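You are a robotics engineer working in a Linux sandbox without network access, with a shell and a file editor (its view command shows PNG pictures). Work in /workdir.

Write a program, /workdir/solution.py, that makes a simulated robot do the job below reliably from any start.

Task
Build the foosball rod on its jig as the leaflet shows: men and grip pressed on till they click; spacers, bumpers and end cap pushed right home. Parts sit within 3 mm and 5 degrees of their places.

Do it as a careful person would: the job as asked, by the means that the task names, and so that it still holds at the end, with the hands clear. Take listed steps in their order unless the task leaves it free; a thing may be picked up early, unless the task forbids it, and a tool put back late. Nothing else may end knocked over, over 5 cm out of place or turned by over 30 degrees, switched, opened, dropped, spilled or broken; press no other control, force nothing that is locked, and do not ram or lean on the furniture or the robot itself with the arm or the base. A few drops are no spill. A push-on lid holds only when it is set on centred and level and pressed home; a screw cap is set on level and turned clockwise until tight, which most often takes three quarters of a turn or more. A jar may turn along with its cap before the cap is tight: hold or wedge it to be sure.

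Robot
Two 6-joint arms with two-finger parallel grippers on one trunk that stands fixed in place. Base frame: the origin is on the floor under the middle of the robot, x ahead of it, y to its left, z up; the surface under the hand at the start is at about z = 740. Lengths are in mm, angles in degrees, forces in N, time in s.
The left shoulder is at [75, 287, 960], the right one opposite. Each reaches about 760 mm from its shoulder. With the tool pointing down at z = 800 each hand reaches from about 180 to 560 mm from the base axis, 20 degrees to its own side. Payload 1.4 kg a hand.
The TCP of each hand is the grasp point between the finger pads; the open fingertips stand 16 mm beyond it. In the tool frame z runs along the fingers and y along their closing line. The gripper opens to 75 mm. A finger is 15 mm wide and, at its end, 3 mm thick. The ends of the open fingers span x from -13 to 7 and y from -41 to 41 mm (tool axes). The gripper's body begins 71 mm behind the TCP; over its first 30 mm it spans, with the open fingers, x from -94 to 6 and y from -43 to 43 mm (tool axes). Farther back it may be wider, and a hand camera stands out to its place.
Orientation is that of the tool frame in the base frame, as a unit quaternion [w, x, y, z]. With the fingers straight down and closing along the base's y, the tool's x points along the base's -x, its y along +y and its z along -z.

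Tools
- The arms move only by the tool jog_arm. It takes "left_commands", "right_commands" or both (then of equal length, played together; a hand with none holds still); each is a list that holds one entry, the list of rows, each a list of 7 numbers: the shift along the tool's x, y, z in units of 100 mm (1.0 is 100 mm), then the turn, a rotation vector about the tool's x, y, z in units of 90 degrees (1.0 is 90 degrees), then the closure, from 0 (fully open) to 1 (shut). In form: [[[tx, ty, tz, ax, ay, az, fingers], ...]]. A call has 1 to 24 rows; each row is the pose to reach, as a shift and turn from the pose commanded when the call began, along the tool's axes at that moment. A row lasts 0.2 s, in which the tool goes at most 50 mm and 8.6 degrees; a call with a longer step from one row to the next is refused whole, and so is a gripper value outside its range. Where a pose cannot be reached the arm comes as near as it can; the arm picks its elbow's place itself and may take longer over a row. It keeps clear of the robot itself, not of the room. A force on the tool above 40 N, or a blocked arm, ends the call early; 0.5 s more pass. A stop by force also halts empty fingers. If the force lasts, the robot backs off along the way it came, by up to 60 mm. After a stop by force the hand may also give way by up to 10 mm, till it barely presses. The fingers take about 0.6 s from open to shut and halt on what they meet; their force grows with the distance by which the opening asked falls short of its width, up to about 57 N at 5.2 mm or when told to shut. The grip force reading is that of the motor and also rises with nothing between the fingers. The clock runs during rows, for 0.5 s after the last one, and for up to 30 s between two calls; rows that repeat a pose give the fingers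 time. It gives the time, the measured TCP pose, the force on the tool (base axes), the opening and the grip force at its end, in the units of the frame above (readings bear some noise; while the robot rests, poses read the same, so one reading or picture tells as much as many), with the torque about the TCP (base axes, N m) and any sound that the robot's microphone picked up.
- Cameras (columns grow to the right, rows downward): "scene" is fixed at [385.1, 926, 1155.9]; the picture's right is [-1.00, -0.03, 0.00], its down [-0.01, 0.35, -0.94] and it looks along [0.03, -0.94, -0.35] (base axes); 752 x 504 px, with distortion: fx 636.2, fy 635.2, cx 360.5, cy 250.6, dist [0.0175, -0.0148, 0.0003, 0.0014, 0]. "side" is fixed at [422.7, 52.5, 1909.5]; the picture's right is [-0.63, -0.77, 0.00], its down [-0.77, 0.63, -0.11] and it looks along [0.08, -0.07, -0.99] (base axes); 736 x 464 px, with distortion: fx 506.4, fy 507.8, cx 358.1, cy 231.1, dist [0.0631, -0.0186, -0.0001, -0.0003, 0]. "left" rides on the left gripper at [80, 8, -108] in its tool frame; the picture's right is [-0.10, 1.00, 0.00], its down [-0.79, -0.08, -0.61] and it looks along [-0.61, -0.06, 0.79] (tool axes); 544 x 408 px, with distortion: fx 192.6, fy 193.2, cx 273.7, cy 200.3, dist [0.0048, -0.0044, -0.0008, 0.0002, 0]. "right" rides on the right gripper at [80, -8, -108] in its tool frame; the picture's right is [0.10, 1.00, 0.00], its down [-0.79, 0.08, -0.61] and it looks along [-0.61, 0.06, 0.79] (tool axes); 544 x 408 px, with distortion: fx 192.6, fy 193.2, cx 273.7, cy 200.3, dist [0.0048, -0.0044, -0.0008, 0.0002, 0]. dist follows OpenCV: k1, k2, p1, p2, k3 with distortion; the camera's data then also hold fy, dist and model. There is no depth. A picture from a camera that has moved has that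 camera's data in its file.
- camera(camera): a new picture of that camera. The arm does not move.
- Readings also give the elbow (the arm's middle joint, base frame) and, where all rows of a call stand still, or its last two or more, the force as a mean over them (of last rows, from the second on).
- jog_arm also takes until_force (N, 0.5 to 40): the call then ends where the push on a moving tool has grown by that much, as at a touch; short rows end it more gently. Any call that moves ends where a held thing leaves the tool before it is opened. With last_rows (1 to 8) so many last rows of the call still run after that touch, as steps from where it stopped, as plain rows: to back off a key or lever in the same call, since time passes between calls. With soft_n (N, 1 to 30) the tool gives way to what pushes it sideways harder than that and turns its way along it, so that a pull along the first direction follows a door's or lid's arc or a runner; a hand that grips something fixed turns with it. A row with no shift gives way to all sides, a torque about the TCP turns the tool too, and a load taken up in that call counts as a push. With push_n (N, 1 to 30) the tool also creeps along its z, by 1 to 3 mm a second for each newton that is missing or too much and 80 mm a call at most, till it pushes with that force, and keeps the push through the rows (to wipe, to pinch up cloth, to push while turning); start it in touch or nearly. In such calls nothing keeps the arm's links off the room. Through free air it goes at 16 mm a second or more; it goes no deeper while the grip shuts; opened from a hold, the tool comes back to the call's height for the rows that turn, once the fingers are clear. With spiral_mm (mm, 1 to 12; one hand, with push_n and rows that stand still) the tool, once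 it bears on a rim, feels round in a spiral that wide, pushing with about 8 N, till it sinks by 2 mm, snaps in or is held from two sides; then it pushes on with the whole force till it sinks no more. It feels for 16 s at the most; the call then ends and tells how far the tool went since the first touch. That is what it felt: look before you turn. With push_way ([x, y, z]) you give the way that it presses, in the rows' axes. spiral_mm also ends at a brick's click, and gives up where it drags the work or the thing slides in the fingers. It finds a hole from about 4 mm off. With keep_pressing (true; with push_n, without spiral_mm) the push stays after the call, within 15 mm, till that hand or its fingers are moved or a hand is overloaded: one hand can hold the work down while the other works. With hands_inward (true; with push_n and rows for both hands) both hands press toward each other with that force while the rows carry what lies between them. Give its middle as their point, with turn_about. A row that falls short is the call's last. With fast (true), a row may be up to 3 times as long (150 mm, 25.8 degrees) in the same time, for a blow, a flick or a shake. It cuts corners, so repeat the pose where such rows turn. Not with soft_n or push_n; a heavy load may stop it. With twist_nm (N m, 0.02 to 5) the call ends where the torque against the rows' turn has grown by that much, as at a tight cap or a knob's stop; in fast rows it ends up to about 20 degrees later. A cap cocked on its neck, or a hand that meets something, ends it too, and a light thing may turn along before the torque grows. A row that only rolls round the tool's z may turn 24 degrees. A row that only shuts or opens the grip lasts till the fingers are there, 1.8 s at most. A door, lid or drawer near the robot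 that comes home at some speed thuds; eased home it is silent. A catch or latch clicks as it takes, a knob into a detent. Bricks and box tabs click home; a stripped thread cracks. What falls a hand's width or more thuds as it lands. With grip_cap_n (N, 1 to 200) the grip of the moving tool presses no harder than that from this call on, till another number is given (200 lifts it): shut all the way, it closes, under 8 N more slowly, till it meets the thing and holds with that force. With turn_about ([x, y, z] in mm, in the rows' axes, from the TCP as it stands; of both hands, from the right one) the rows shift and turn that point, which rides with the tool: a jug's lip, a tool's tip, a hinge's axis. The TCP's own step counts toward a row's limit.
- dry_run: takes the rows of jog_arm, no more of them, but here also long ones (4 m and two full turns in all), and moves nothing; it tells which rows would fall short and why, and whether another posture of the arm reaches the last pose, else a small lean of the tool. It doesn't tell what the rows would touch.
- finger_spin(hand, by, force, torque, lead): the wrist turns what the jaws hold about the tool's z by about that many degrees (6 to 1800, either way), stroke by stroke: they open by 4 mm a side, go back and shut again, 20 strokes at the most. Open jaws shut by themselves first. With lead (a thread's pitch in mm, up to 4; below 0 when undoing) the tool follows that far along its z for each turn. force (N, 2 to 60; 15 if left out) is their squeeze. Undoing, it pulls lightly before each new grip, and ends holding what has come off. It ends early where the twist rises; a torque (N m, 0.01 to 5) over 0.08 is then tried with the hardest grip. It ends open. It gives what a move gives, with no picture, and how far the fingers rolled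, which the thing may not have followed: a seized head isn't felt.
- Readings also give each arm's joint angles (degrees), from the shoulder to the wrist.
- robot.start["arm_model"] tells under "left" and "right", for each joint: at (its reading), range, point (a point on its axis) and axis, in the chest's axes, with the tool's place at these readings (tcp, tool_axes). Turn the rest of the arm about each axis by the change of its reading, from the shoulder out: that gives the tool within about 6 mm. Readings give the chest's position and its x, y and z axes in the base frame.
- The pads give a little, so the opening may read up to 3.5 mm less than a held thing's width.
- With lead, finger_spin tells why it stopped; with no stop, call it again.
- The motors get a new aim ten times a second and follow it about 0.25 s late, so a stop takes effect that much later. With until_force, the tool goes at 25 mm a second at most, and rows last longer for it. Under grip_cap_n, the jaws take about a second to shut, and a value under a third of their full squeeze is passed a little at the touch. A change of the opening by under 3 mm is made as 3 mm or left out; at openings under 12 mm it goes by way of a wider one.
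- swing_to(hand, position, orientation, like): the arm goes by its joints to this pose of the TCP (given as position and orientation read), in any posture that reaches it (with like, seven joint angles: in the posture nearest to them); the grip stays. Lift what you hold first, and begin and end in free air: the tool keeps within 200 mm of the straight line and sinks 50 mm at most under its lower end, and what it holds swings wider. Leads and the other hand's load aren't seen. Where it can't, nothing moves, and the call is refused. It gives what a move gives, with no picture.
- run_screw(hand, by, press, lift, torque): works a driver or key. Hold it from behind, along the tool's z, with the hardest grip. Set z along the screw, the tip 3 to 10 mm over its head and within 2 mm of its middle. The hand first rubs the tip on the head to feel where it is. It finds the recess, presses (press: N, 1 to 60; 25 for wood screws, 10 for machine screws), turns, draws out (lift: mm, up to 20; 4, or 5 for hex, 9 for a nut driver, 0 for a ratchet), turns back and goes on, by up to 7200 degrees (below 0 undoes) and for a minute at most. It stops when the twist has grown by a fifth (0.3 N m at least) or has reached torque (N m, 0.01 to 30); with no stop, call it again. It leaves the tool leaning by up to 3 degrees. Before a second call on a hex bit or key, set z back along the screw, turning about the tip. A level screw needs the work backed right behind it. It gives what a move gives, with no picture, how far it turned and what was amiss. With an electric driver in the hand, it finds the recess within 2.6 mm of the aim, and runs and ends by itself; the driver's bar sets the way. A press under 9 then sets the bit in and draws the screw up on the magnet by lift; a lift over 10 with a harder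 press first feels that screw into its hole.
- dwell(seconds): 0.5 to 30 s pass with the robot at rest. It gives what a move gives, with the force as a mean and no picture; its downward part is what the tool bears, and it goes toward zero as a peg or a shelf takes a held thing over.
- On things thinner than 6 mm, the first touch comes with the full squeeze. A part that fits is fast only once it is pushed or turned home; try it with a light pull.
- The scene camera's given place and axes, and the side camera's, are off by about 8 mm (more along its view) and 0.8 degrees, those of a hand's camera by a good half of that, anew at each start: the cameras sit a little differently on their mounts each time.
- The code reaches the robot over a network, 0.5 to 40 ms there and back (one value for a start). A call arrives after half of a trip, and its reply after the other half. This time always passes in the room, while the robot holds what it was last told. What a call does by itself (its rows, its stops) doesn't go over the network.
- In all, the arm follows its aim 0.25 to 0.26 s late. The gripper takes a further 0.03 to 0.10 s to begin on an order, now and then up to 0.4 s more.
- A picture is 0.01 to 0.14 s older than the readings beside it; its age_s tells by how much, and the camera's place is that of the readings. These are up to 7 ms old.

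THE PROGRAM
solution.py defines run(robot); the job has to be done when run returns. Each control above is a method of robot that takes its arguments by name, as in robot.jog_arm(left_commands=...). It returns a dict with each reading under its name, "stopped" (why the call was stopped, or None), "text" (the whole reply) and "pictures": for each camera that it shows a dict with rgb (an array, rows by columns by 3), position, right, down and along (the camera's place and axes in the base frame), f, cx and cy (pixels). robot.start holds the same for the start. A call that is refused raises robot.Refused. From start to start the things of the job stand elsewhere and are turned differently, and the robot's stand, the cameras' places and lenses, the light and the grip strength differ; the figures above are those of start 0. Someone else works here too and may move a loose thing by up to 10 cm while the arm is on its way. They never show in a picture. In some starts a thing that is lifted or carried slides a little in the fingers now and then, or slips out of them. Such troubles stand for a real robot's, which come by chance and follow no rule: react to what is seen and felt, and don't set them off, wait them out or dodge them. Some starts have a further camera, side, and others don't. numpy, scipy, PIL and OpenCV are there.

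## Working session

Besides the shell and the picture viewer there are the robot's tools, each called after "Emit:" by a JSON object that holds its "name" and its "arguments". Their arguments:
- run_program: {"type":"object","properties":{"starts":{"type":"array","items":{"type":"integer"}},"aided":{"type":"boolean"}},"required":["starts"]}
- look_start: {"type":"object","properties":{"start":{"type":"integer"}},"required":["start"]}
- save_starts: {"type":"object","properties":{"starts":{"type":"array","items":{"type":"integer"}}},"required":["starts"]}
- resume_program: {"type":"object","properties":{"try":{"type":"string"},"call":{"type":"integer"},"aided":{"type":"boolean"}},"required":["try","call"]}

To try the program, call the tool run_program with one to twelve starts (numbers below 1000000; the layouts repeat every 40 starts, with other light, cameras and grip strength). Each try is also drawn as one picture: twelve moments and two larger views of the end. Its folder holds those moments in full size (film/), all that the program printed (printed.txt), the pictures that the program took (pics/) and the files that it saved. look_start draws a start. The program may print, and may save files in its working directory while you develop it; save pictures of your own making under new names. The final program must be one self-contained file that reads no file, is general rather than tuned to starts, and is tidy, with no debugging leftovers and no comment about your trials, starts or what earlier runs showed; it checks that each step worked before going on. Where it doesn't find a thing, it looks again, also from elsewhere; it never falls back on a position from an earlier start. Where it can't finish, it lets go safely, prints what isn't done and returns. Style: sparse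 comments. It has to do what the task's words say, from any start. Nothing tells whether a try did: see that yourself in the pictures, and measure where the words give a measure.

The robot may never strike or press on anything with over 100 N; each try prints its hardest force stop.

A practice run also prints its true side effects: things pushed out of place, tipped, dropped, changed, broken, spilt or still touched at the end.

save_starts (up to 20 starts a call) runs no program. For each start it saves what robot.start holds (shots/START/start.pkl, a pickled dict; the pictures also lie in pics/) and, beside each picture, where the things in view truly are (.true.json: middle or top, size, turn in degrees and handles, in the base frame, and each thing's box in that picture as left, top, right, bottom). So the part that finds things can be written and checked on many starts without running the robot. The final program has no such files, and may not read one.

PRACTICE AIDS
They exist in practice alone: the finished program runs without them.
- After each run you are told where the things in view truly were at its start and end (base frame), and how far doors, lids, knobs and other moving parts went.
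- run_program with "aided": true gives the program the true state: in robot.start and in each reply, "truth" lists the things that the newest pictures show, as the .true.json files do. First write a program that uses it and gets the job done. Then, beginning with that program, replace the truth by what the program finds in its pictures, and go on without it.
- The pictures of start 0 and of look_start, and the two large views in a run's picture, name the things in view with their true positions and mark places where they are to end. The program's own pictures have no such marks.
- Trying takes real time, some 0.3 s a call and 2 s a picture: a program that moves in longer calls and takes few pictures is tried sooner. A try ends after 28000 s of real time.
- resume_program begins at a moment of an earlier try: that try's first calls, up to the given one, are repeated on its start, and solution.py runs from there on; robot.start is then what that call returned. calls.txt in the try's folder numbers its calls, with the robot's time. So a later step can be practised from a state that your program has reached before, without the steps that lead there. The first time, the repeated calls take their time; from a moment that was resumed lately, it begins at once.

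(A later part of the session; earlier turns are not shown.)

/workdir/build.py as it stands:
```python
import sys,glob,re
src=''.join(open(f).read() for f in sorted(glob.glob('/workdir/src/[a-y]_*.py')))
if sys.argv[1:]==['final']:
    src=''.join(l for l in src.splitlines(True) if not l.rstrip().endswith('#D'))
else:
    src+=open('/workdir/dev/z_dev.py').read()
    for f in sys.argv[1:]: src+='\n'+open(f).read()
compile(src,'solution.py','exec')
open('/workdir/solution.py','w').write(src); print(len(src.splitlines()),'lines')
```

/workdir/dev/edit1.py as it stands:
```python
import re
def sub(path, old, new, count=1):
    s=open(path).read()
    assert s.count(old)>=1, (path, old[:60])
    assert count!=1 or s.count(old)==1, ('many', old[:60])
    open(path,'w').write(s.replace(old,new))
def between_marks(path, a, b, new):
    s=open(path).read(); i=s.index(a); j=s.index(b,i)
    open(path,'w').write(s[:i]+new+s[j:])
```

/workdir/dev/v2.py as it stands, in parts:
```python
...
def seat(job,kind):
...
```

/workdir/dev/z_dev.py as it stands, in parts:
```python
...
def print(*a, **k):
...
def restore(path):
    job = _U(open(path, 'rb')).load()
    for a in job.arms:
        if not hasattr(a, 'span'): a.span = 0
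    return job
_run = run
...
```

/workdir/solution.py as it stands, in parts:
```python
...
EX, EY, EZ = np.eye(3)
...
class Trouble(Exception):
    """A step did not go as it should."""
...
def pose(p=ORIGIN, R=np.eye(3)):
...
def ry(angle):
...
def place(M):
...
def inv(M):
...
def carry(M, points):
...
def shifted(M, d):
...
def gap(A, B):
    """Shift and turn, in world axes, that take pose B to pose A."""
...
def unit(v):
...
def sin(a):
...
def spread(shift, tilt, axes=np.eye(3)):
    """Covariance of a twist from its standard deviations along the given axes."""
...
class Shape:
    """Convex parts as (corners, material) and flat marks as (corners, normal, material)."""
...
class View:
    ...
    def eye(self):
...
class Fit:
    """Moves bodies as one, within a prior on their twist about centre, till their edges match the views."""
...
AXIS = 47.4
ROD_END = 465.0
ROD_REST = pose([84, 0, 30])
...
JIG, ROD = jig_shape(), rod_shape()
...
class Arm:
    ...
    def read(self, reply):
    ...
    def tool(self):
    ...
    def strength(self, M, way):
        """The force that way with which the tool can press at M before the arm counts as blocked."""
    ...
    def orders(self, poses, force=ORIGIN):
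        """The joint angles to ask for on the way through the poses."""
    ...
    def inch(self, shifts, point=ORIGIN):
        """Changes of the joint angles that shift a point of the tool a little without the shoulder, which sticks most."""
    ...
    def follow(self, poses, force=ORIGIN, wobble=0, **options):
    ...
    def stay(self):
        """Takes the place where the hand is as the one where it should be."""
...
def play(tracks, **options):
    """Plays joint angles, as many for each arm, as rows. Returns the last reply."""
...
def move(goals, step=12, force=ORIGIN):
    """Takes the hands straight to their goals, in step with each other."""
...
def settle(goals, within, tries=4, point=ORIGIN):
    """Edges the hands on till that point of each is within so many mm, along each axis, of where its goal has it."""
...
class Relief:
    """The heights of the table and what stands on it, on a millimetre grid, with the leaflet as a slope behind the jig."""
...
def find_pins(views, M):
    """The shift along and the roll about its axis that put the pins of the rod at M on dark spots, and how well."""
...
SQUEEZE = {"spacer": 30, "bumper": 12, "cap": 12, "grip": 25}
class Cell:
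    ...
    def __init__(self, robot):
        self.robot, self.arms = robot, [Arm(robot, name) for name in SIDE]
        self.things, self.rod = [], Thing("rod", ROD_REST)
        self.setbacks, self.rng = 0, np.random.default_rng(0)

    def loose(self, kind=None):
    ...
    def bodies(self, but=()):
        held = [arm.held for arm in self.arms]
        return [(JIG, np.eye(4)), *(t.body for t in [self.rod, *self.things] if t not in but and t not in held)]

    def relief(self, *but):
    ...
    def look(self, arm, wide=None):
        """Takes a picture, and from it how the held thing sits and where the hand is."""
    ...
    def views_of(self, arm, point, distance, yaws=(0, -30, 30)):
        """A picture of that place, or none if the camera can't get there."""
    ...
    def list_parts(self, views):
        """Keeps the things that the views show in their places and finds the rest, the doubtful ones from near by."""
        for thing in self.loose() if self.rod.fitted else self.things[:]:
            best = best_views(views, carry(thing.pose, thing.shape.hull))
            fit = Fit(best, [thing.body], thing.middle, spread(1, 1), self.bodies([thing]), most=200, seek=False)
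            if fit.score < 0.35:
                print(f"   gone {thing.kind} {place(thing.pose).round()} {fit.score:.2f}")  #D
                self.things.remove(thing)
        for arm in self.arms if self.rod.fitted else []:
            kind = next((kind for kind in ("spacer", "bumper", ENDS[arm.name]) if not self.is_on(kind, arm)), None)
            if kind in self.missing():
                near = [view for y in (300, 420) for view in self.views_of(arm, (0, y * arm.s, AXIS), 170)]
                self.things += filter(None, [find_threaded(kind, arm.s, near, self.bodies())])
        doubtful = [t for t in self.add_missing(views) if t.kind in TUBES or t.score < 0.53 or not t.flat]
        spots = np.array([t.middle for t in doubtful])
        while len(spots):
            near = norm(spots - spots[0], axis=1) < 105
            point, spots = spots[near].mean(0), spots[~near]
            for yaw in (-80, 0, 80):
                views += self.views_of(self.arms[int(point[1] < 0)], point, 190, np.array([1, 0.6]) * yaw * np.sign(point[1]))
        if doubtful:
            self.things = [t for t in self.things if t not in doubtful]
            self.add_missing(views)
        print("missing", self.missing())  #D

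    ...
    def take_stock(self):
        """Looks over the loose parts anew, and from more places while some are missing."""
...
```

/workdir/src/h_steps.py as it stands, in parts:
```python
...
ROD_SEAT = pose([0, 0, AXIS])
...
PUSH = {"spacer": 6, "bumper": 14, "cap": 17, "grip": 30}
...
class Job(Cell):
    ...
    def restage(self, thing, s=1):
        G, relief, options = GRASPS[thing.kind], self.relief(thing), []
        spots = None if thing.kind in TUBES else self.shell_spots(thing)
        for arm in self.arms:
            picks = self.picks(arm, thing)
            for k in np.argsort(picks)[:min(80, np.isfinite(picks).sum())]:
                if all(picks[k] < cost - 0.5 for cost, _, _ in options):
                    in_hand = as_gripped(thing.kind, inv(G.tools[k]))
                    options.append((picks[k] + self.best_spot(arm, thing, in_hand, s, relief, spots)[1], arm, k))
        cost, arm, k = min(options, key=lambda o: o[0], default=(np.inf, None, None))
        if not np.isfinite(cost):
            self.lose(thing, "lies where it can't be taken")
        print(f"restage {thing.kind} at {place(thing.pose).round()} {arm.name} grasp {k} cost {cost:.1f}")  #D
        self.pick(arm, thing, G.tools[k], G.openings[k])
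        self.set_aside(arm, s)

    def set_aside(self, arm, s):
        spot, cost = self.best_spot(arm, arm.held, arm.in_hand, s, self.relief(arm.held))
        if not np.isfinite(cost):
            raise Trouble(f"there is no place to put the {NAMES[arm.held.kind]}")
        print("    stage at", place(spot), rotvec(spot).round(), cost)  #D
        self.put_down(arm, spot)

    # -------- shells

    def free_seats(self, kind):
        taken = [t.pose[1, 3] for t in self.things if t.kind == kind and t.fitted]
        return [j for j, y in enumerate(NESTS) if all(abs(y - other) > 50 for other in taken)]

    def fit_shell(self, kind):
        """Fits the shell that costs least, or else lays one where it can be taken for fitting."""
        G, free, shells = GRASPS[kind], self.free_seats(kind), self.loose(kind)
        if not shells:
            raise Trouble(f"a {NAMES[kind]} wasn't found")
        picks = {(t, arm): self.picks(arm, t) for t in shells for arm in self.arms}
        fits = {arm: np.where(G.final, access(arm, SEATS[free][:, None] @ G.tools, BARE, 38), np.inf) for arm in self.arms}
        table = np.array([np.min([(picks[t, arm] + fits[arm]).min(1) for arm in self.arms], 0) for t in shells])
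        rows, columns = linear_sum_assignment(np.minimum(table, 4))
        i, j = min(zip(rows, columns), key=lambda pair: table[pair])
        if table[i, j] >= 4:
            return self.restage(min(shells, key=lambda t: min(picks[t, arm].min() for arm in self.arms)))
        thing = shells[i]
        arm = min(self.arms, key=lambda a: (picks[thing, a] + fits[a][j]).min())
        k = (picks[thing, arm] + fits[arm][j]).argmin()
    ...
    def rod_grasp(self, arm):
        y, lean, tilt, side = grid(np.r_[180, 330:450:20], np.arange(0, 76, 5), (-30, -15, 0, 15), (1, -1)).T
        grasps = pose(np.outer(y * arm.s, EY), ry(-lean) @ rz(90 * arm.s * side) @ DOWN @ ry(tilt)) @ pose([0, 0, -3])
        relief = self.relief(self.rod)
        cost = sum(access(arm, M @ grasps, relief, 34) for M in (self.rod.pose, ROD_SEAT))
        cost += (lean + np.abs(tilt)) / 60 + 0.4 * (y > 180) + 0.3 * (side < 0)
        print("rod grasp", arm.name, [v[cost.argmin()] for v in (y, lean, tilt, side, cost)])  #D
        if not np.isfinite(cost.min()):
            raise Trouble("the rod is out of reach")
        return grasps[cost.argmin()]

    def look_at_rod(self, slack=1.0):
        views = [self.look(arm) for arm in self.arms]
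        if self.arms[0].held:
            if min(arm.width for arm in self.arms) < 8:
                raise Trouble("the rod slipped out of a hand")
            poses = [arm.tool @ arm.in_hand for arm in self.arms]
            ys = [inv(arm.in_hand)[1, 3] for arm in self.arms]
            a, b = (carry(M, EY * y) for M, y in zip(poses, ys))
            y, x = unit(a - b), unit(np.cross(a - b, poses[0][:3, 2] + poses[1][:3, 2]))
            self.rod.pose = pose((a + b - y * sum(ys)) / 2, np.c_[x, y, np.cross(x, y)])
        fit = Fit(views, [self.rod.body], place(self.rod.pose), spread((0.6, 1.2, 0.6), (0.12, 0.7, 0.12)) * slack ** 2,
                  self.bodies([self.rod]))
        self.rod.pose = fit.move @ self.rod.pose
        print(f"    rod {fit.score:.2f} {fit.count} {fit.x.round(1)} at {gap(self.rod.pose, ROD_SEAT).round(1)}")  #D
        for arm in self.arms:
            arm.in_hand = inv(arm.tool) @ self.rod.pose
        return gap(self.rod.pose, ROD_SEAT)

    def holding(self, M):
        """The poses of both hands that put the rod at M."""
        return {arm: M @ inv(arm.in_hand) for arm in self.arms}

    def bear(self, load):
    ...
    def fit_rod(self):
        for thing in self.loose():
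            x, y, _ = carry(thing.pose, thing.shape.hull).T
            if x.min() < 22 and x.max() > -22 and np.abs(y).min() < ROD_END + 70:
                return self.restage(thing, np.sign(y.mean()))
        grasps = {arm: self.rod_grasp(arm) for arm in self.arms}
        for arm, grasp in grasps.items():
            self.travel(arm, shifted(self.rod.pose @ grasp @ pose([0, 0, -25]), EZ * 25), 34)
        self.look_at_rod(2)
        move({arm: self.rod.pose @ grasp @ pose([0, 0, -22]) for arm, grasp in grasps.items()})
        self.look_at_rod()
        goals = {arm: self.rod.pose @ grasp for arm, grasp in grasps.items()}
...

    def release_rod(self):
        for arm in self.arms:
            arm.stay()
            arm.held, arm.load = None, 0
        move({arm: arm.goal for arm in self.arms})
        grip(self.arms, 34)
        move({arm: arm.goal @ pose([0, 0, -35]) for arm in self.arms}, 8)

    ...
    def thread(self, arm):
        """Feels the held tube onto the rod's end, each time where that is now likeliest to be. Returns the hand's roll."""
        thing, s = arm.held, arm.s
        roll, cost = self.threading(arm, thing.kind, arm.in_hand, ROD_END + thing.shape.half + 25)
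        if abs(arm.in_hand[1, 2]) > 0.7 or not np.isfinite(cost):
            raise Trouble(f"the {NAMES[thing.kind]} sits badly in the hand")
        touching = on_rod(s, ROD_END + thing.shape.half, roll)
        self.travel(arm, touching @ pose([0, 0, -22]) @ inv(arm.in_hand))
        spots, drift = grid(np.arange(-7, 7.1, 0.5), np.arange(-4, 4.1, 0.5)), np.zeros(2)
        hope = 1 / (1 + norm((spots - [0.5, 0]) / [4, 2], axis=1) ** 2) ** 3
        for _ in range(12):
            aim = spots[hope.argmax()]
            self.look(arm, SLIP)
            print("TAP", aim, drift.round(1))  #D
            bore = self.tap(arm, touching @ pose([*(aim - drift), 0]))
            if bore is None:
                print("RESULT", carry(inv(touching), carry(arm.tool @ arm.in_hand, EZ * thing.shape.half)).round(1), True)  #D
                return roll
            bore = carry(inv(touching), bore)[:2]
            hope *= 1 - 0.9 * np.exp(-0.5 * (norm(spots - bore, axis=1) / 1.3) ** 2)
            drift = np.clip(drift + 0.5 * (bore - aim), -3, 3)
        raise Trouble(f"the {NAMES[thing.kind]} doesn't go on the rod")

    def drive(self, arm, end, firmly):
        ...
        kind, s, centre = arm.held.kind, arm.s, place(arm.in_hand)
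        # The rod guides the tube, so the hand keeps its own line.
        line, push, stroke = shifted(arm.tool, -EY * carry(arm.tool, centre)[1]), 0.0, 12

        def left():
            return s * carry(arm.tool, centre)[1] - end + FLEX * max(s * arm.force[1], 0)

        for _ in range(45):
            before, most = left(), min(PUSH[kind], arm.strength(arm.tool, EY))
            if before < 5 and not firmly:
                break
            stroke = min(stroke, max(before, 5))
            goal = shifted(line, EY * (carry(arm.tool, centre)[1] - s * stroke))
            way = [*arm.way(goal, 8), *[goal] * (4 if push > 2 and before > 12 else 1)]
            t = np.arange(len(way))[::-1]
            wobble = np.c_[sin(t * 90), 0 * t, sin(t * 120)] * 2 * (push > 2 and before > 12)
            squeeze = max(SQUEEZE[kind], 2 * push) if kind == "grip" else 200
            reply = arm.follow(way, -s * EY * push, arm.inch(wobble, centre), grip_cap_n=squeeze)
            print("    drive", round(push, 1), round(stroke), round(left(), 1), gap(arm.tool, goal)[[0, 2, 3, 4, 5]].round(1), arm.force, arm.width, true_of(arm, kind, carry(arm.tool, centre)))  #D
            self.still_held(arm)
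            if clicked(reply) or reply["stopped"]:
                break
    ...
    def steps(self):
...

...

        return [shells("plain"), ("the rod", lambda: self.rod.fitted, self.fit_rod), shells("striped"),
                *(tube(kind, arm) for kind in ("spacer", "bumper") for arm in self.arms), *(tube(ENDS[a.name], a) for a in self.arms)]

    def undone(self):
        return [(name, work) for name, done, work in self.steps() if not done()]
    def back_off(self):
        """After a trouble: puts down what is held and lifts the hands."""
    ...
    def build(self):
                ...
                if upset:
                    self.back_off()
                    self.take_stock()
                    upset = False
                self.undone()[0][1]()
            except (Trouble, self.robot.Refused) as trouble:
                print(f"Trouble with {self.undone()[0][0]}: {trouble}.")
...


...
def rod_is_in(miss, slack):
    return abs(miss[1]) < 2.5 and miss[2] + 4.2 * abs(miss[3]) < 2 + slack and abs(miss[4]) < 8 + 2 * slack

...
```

```bash
cd /workdir; python3 dev/e5.py 025_start11
```

```text
0.5 0. 0. 0. | est 0.3 -478.0 47.3 true 2. -480. 46. 91 | 3(3,-474,48,90) land 0.5 0.9 3(3,-474,48,90) 4(3,-474,48,90) 
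-0.5 0. 0.2 0.5 | est -0.2 -479.5 46.1 true 2. -480. 45. 92 | 4(1,-472,45,93) land 0.4 -1. 8(1,-468,47,95) 17(0,-460,47,96) OK 2.9 -2.4
0.5 0. 0. 0. | est 1.4 -478.8 48.3 true 3. -479. 48. 93 | 11(0,-466,47,97) land 1.4 -1.8 14(0,-463,47,97) OK 1.7 -2.5
0.5 0. 0. 0. | est 0.4 -478.6 47.7 true 0. -480. 49. 93 | 12(-1,-463,47,95) land -0.7 -2.6 16(-1,-461,47,96) OK -0.3 -2.4
0.5 0. 0. 0. | est 0.9 -478.5 48.9 true 1. -480. 50. 91 | 14(-1,-462,48,93) OK 0.5 -2.2
0.5 0. 0. 0. | est 0.6 -478.8 47.6 true 1. -481. 49. 92 | 3(2,-474,51,91) land 0.2 1.6 3(2,-474,51,91) 3(3,-474,50,91) 
0.5 -0.5 0.1 0.8 | est -0.9 -478.4 47.1 true -1. -478. 48. 92 | 15(-1,-461,48,94) OK 0.6 -2.6
0.5 0. 0. 0. | est 0.1 -478.8 48.2 true 0. -481. 49. 91 | 15(-1,-462,48,94) OK 0.7 -2.4Trouble done 
```

```bash
cd /workdir; cat > /tmp/ed.py <<'E'
exec(open('/workdir/dev/edit1.py').read())
D,P,F,G,H=('/workdir/src/'+n+'.py' for n in ('d_arm','e_plan','f_find','g_job','h_steps'))
sub(H,"/ [4, 2], axis=1)","/ [4, 3], axis=1)")
sub(H,'''        relief = self.relief(self.rod)
        cost = sum(''','''        relief = Relief([(JIG, np.eye(4)), *(t.body for t in self.things)])
        cost = sum(''')
sub(H,"+ 0.4 * (y > 180) + 0.3 * (side < 0)","+ 0.4 * (y > 180) + np.where(side < 0, 0.3, 0.6 * (y > 340))")
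between_marks(H,"    def look_at_rod(self","    def holding(",'''    def spot_rod(self, views, slack):
        """Sees where the rod is: across by its edges, along by its pins or men. Returns how far that is from its seat."""
        rod, free = self.rod, 0.6 if self.laden else 0.01
        fit = Fit(views, [rod.body], place(rod.pose), spread((0.6, free, 0.6), (0.12, free, 0.12)) * slack ** 2, self.bodies([rod]))
        rod.pose, rod.score = fit.move @ rod.pose, fit.score
        slide, roll, score = find_pins(views, rod.pose)
        if score > 0.38 and not self.laden:
            rod.pose = rod.pose @ pose(slide * EY, ry(roll * (abs(roll) > 35)))
        print(f"    rod {fit.score:.2f} {fit.count} {fit.x.round(1)} pins {slide} {roll} {score:.2f} at {gap(rod.pose, ROD_SEAT).round(1)}")  #D
        return gap(rod.pose, ROD_SEAT)

    def look_at_rod(self, slack=1.0):
        views = [self.look(arm) for arm in self.arms]
        if self.arms[0].held:
            if min(arm.width for arm in self.arms) < 8:
                raise Trouble("the rod slipped out of a hand")
            poses = [arm.tool @ arm.taken for arm in self.arms]
            ys = [inv(arm.taken)[1, 3] for arm in self.arms]
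            a, b = (carry(M, EY * y) for M, y in zip(poses, ys))
            y, x = unit(a - b), unit(np.cross(a - b, poses[0][:3, 2] + poses[1][:3, 2]))
            self.rod.pose = pose((a + b - y * sum(ys)) / 2, np.c_[x, y, np.cross(x, y)])
        miss = self.spot_rod(views, slack)
        for arm in self.arms:
            arm.in_hand = inv(arm.tool) @ self.rod.pose
        return miss

''')
between_marks(H,'''        for arm in self.arms:
            arm.held, arm.in_hand = self.rod''',"    def release_rod",'''        for arm in self.arms:
            arm.held, arm.span = self.rod, arm.width
            arm.in_hand = arm.taken = inv(arm.tool) @ self.rod.pose
        self.carry_rod(ROD_SEAT)
        for roll in (0, 0) if self.laden else (0, 8, -8, 0, 16, -16):
            if self.seat_rod(ROD_SEAT @ ry(roll)):
                self.release_rod()
                return self.check_seat()
        if not self.laden:
            self.carry_rod(ROD_REST)
            self.lower_rod(ROD_REST)
        raise Trouble("the rod doesn't go home")

    def carry_rod(self, M):
        """Lifts the rod and brings it over M."""
        self.bear(3.5 if self.laden else 2.5)
        here, height = self.rod.pose, max(self.rod.pose[2, 3] + 20, 80 - 15 * self.laden)
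        move(self.holding(shifted(here, EZ * (height - here[2, 3]))), 10)
        move(self.holding(shifted(M, EZ * (height - M[2, 3]))), 12)
        self.look_at_rod(3)

    def lower_rod(self, M):
        """Brings the rod to just over M, by sight, and sets it down."""
        over = shifted(M, EZ * 10)
        self.bear(3.5 if self.laden else 2.5)
        move(self.holding(over), 6)
        for _ in range(3):
            settle(self.holding(over), (0.8, 1.2, 2), 3)
            self.look_at_rod()
            miss = gap(self.rod.pose, over)
            if abs(miss[0]) + 4.2 * abs(miss[5]) < 1.5 and abs(miss[1]) < 2:
                break
        move(self.holding(M), 2.5)
        self.bear(0.8)

    def seat_rod(self, seat):
        """Sets the rod down and draws it to and fro till its pins drop in. Tells whether they then hold it both ways."""
        self.lower_rod(seat)
        goals, t, ends = self.holding(seat), np.arange(24), []
        shake = np.outer(1.5 * sin(t * 75), EX)
        for k in range(5):
            pull = np.outer(np.interp(t, (0, 21), (-0.5 * (k > 0), 1)) * 3.3 * (-1) ** k, EY)
            play({arm: arm.orders([M] * 24, pull) + arm.inch(shake) for arm, M in goals.items()})
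            ends.append(np.mean([(arm.tool @ inv(M))[:3] @ [*place(M), 1] - place(M) for arm, M in goals.items()], 0)[1])
            print("    drawn", round(ends[-1], 1), [(gap(a.tool, M)[:3].round(1), a.force) for a, M in goals.items()])  #D
            caught = k > 0 and abs(ends[-1] - ends[-2]) < 10 and abs(ends[-1] + ends[-2]) < 18
            if caught:
                break
        middle = shifted(seat, EY * np.mean(ends[-2:]) * caught)
        play({arm: arm.orders([M] * 6, np.outer(np.linspace(1, 0, 6), pull[-1])) for arm, M in self.holding(middle).items()})
        self.rod.pose = seat
        return caught

    def check_seat(self):
        """Sees from near by whether the rod, with all that is fixed on it, lies in its place."""
        rod = self.rod
        rod.fitted, rod.pose = False, shifted(ROD_SEAT, EZ * 0.5)
        if not self.free_seats("striped"):
            bodies = [(ROD, ROD_SEAT), *(t.body for t in self.things if t.fitted)]
            rod.shape = Shape([(carry(inv(ROD_SEAT) @ M, part), material) for shape, M in bodies
                               for part, material in zip(shape.parts, shape.material)])
        miss = self.spot_rod([view for arm in self.arms for view in self.views_of(arm, (0, 150 * arm.s, AXIS), 170)], 3)
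        if rod.score < 0.25 or not rod_is_in(miss, 0.3 * self.setbacks):
            raise Trouble("the rod isn't down in its place")
        rod.fitted, rod.shape, rod.pose = True, ROD, shifted(ROD_SEAT, EY * miss[1].clip(-0.8, 0.8))
        self.checked = len(self.undone()) == 1

''')
sub(H,"ends.append(np.mean([(arm.tool @ inv(M))[:3] @ [*place(M), 1] - place(M) for arm, M in goals.items()], 0)[1])","ends.append(np.mean([arm.tool[1, 3] - M[1, 3] for arm, M in goals.items()]))")
sub(H,"return abs(miss[1]) < 2.5 and miss[2] + 4.2 * abs(miss[3]) < 2 + slack and abs(miss[4]) < 8 + 2 * slack","return abs(miss[0]) < 2.5 + slack and abs(miss[1]) < 3 + slack and miss[2] + 4.2 * abs(miss[3]) < 2.3 + slack and abs(miss[4]) < 10")
sub(H,'''        for thing in self.loose():
            x, y, _ =''','''        for thing in self.loose():
            x, y, _ =''')
sub(H,"if x.min() < 22 and x.max() > -22 and np.abs(y).min() < ROD_END + 70:","if x.min() < 22 and x.max() > -22 and np.abs(y).min() < ROD_END + 70 and not self.laden:")
sub(H,'''            before, most = left(), min(PUSH[kind], arm.strength(arm.tool, EY))
            if before < 5 and not firmly:
                break
''','''            # A ring that sticks on the way is cocked, and comes free when it is taken anew.
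            before = left()
            most = min(9 if before > 15 and kind != "grip" else PUSH[kind], arm.strength(arm.tool, EY))
            if before < (-12 if firmly else 5):
                break
''')
sub(H,'''            squeeze = max(SQUEEZE[kind], 2 * push) if kind == "grip" else 200
            reply = arm.follow(way, -s * EY * push, arm.inch(wobble, centre), grip_cap_n=squeeze)
''','''            # Leaning down a little keeps the men in their nests.
            reply = arm.follow(way, -push * (s * EY + 0.1 * EZ), arm.inch(wobble, centre), grip_cap_n=max(SQUEEZE[kind], 2.2 * push))
''')
sub(H,'''for a in self.arms)]

    def undone''','''for a in self.arms),
                ("the last check", lambda: self.checked, self.check_seat)]

    def undone''')
sub(H,'''            arm.stay()
            if arm.held and arm.width < 5:
''','''            arm.stay()
            arm.follow([arm.goal] * 4)
            if arm.held and arm.width < 0.6 * arm.span:
''')
sub(H,'''                    self.back_off()
                    self.take_stock()
''','''                    self.back_off()
                    if self.setbacks > 1 and self.rod.fitted and not self.free_seats("striped"):
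                        self.check_seat()
                    self.take_stock()
''')
sub(G,'''self.setbacks, self.rng = 0, np.random.default_rng(0)
''','''self.setbacks, self.checked, self.rng = 0, False, np.random.default_rng(0)

    @property
    def laden(self):
        """Whether the rod's shape stands for the men and all else on it, as it does while they are out of place."""
        return self.rod.shape is not ROD
''')
sub(G,'''        held = [arm.held for arm in self.arms]
        return [(JIG, np.eye(4)), *(t.body for t in [self.rod, *self.things] if t not in but and t not in held)]''','''        things, held = self.loose() if self.laden else self.things, [arm.held for arm in self.arms]
        return [(JIG, np.eye(4)), *(t.body for t in [self.rod, *things] if t not in but and t not in held)]''')
sub(G,"for thing in self.loose() if self.rod.fitted else self.things[:]:","for thing in self.loose() if self.rod.fitted or self.laden else self.things[:]:")
E
python3 /tmp/ed.py; sed -i "s/        if isinstance(o, Shape): return .*/        if isinstance(o, Shape): return ([k for k in SHAPES if SHAPES[k] is o] + ['rod'])[0]/; s/^    return job$/    if not hasattr(job, 'checked'): job.checked = False\n    return job/" dev/z_dev.py; python3 build.py; python3 -m pyflakes solution.py 2>/dev/null | head; grep -n "def fit_rod" -A28 src/h_steps.py
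```

```text
2153 lines
214:    def fit_rod(self):
215-        for thing in self.loose():
216-            x, y, _ = carry(thing.pose, thing.shape.hull).T
217-            if x.min() < 22 and x.max() > -22 and np.abs(y).min() < ROD_END + 70 and not self.laden:
218-                return self.restage(thing, np.sign(y.mean()))
219-        grasps = {arm: self.rod_grasp(arm) for arm in self.arms}
220-        for arm, grasp in grasps.items():
221-            self.travel(arm, shifted(self.rod.pose @ grasp @ pose([0, 0, -25]), EZ * 25), 34)
222-        self.look_at_rod(2)
223-        move({arm: self.rod.pose @ grasp @ pose([0, 0, -22]) for arm, grasp in grasps.items()})
224-        self.look_at_rod()
225-        goals = {arm: self.rod.pose @ grasp for arm, grasp in grasps.items()}
226-        move(goals, 6)
227-        settle(goals, 1.2, 3)
228-        grip(self.arms, 0)
229-        print("    gripped", [(a.width, a.force) for a in self.arms])  #D
230-        if not all(11 < arm.width < 20 for arm in self.arms):
231-            raise Trouble("the jaws missed the rod")
232-        for arm in self.arms:
233-            arm.held, arm.span = self.rod, arm.width
234-            arm.in_hand = arm.taken = inv(arm.tool) @ self.rod.pose
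235-        self.carry_rod(ROD_SEAT)
236-        for roll in (0, 0) if self.laden else (0, 8, -8, 0, 16, -16):
237-            if self.seat_rod(ROD_SEAT @ ry(roll)):
238-                self.release_rod()
239-                return self.check_seat()
240-        if not self.laden:
241-            self.carry_rod(ROD_REST)
242-            self.lower_rod(ROD_REST)
```

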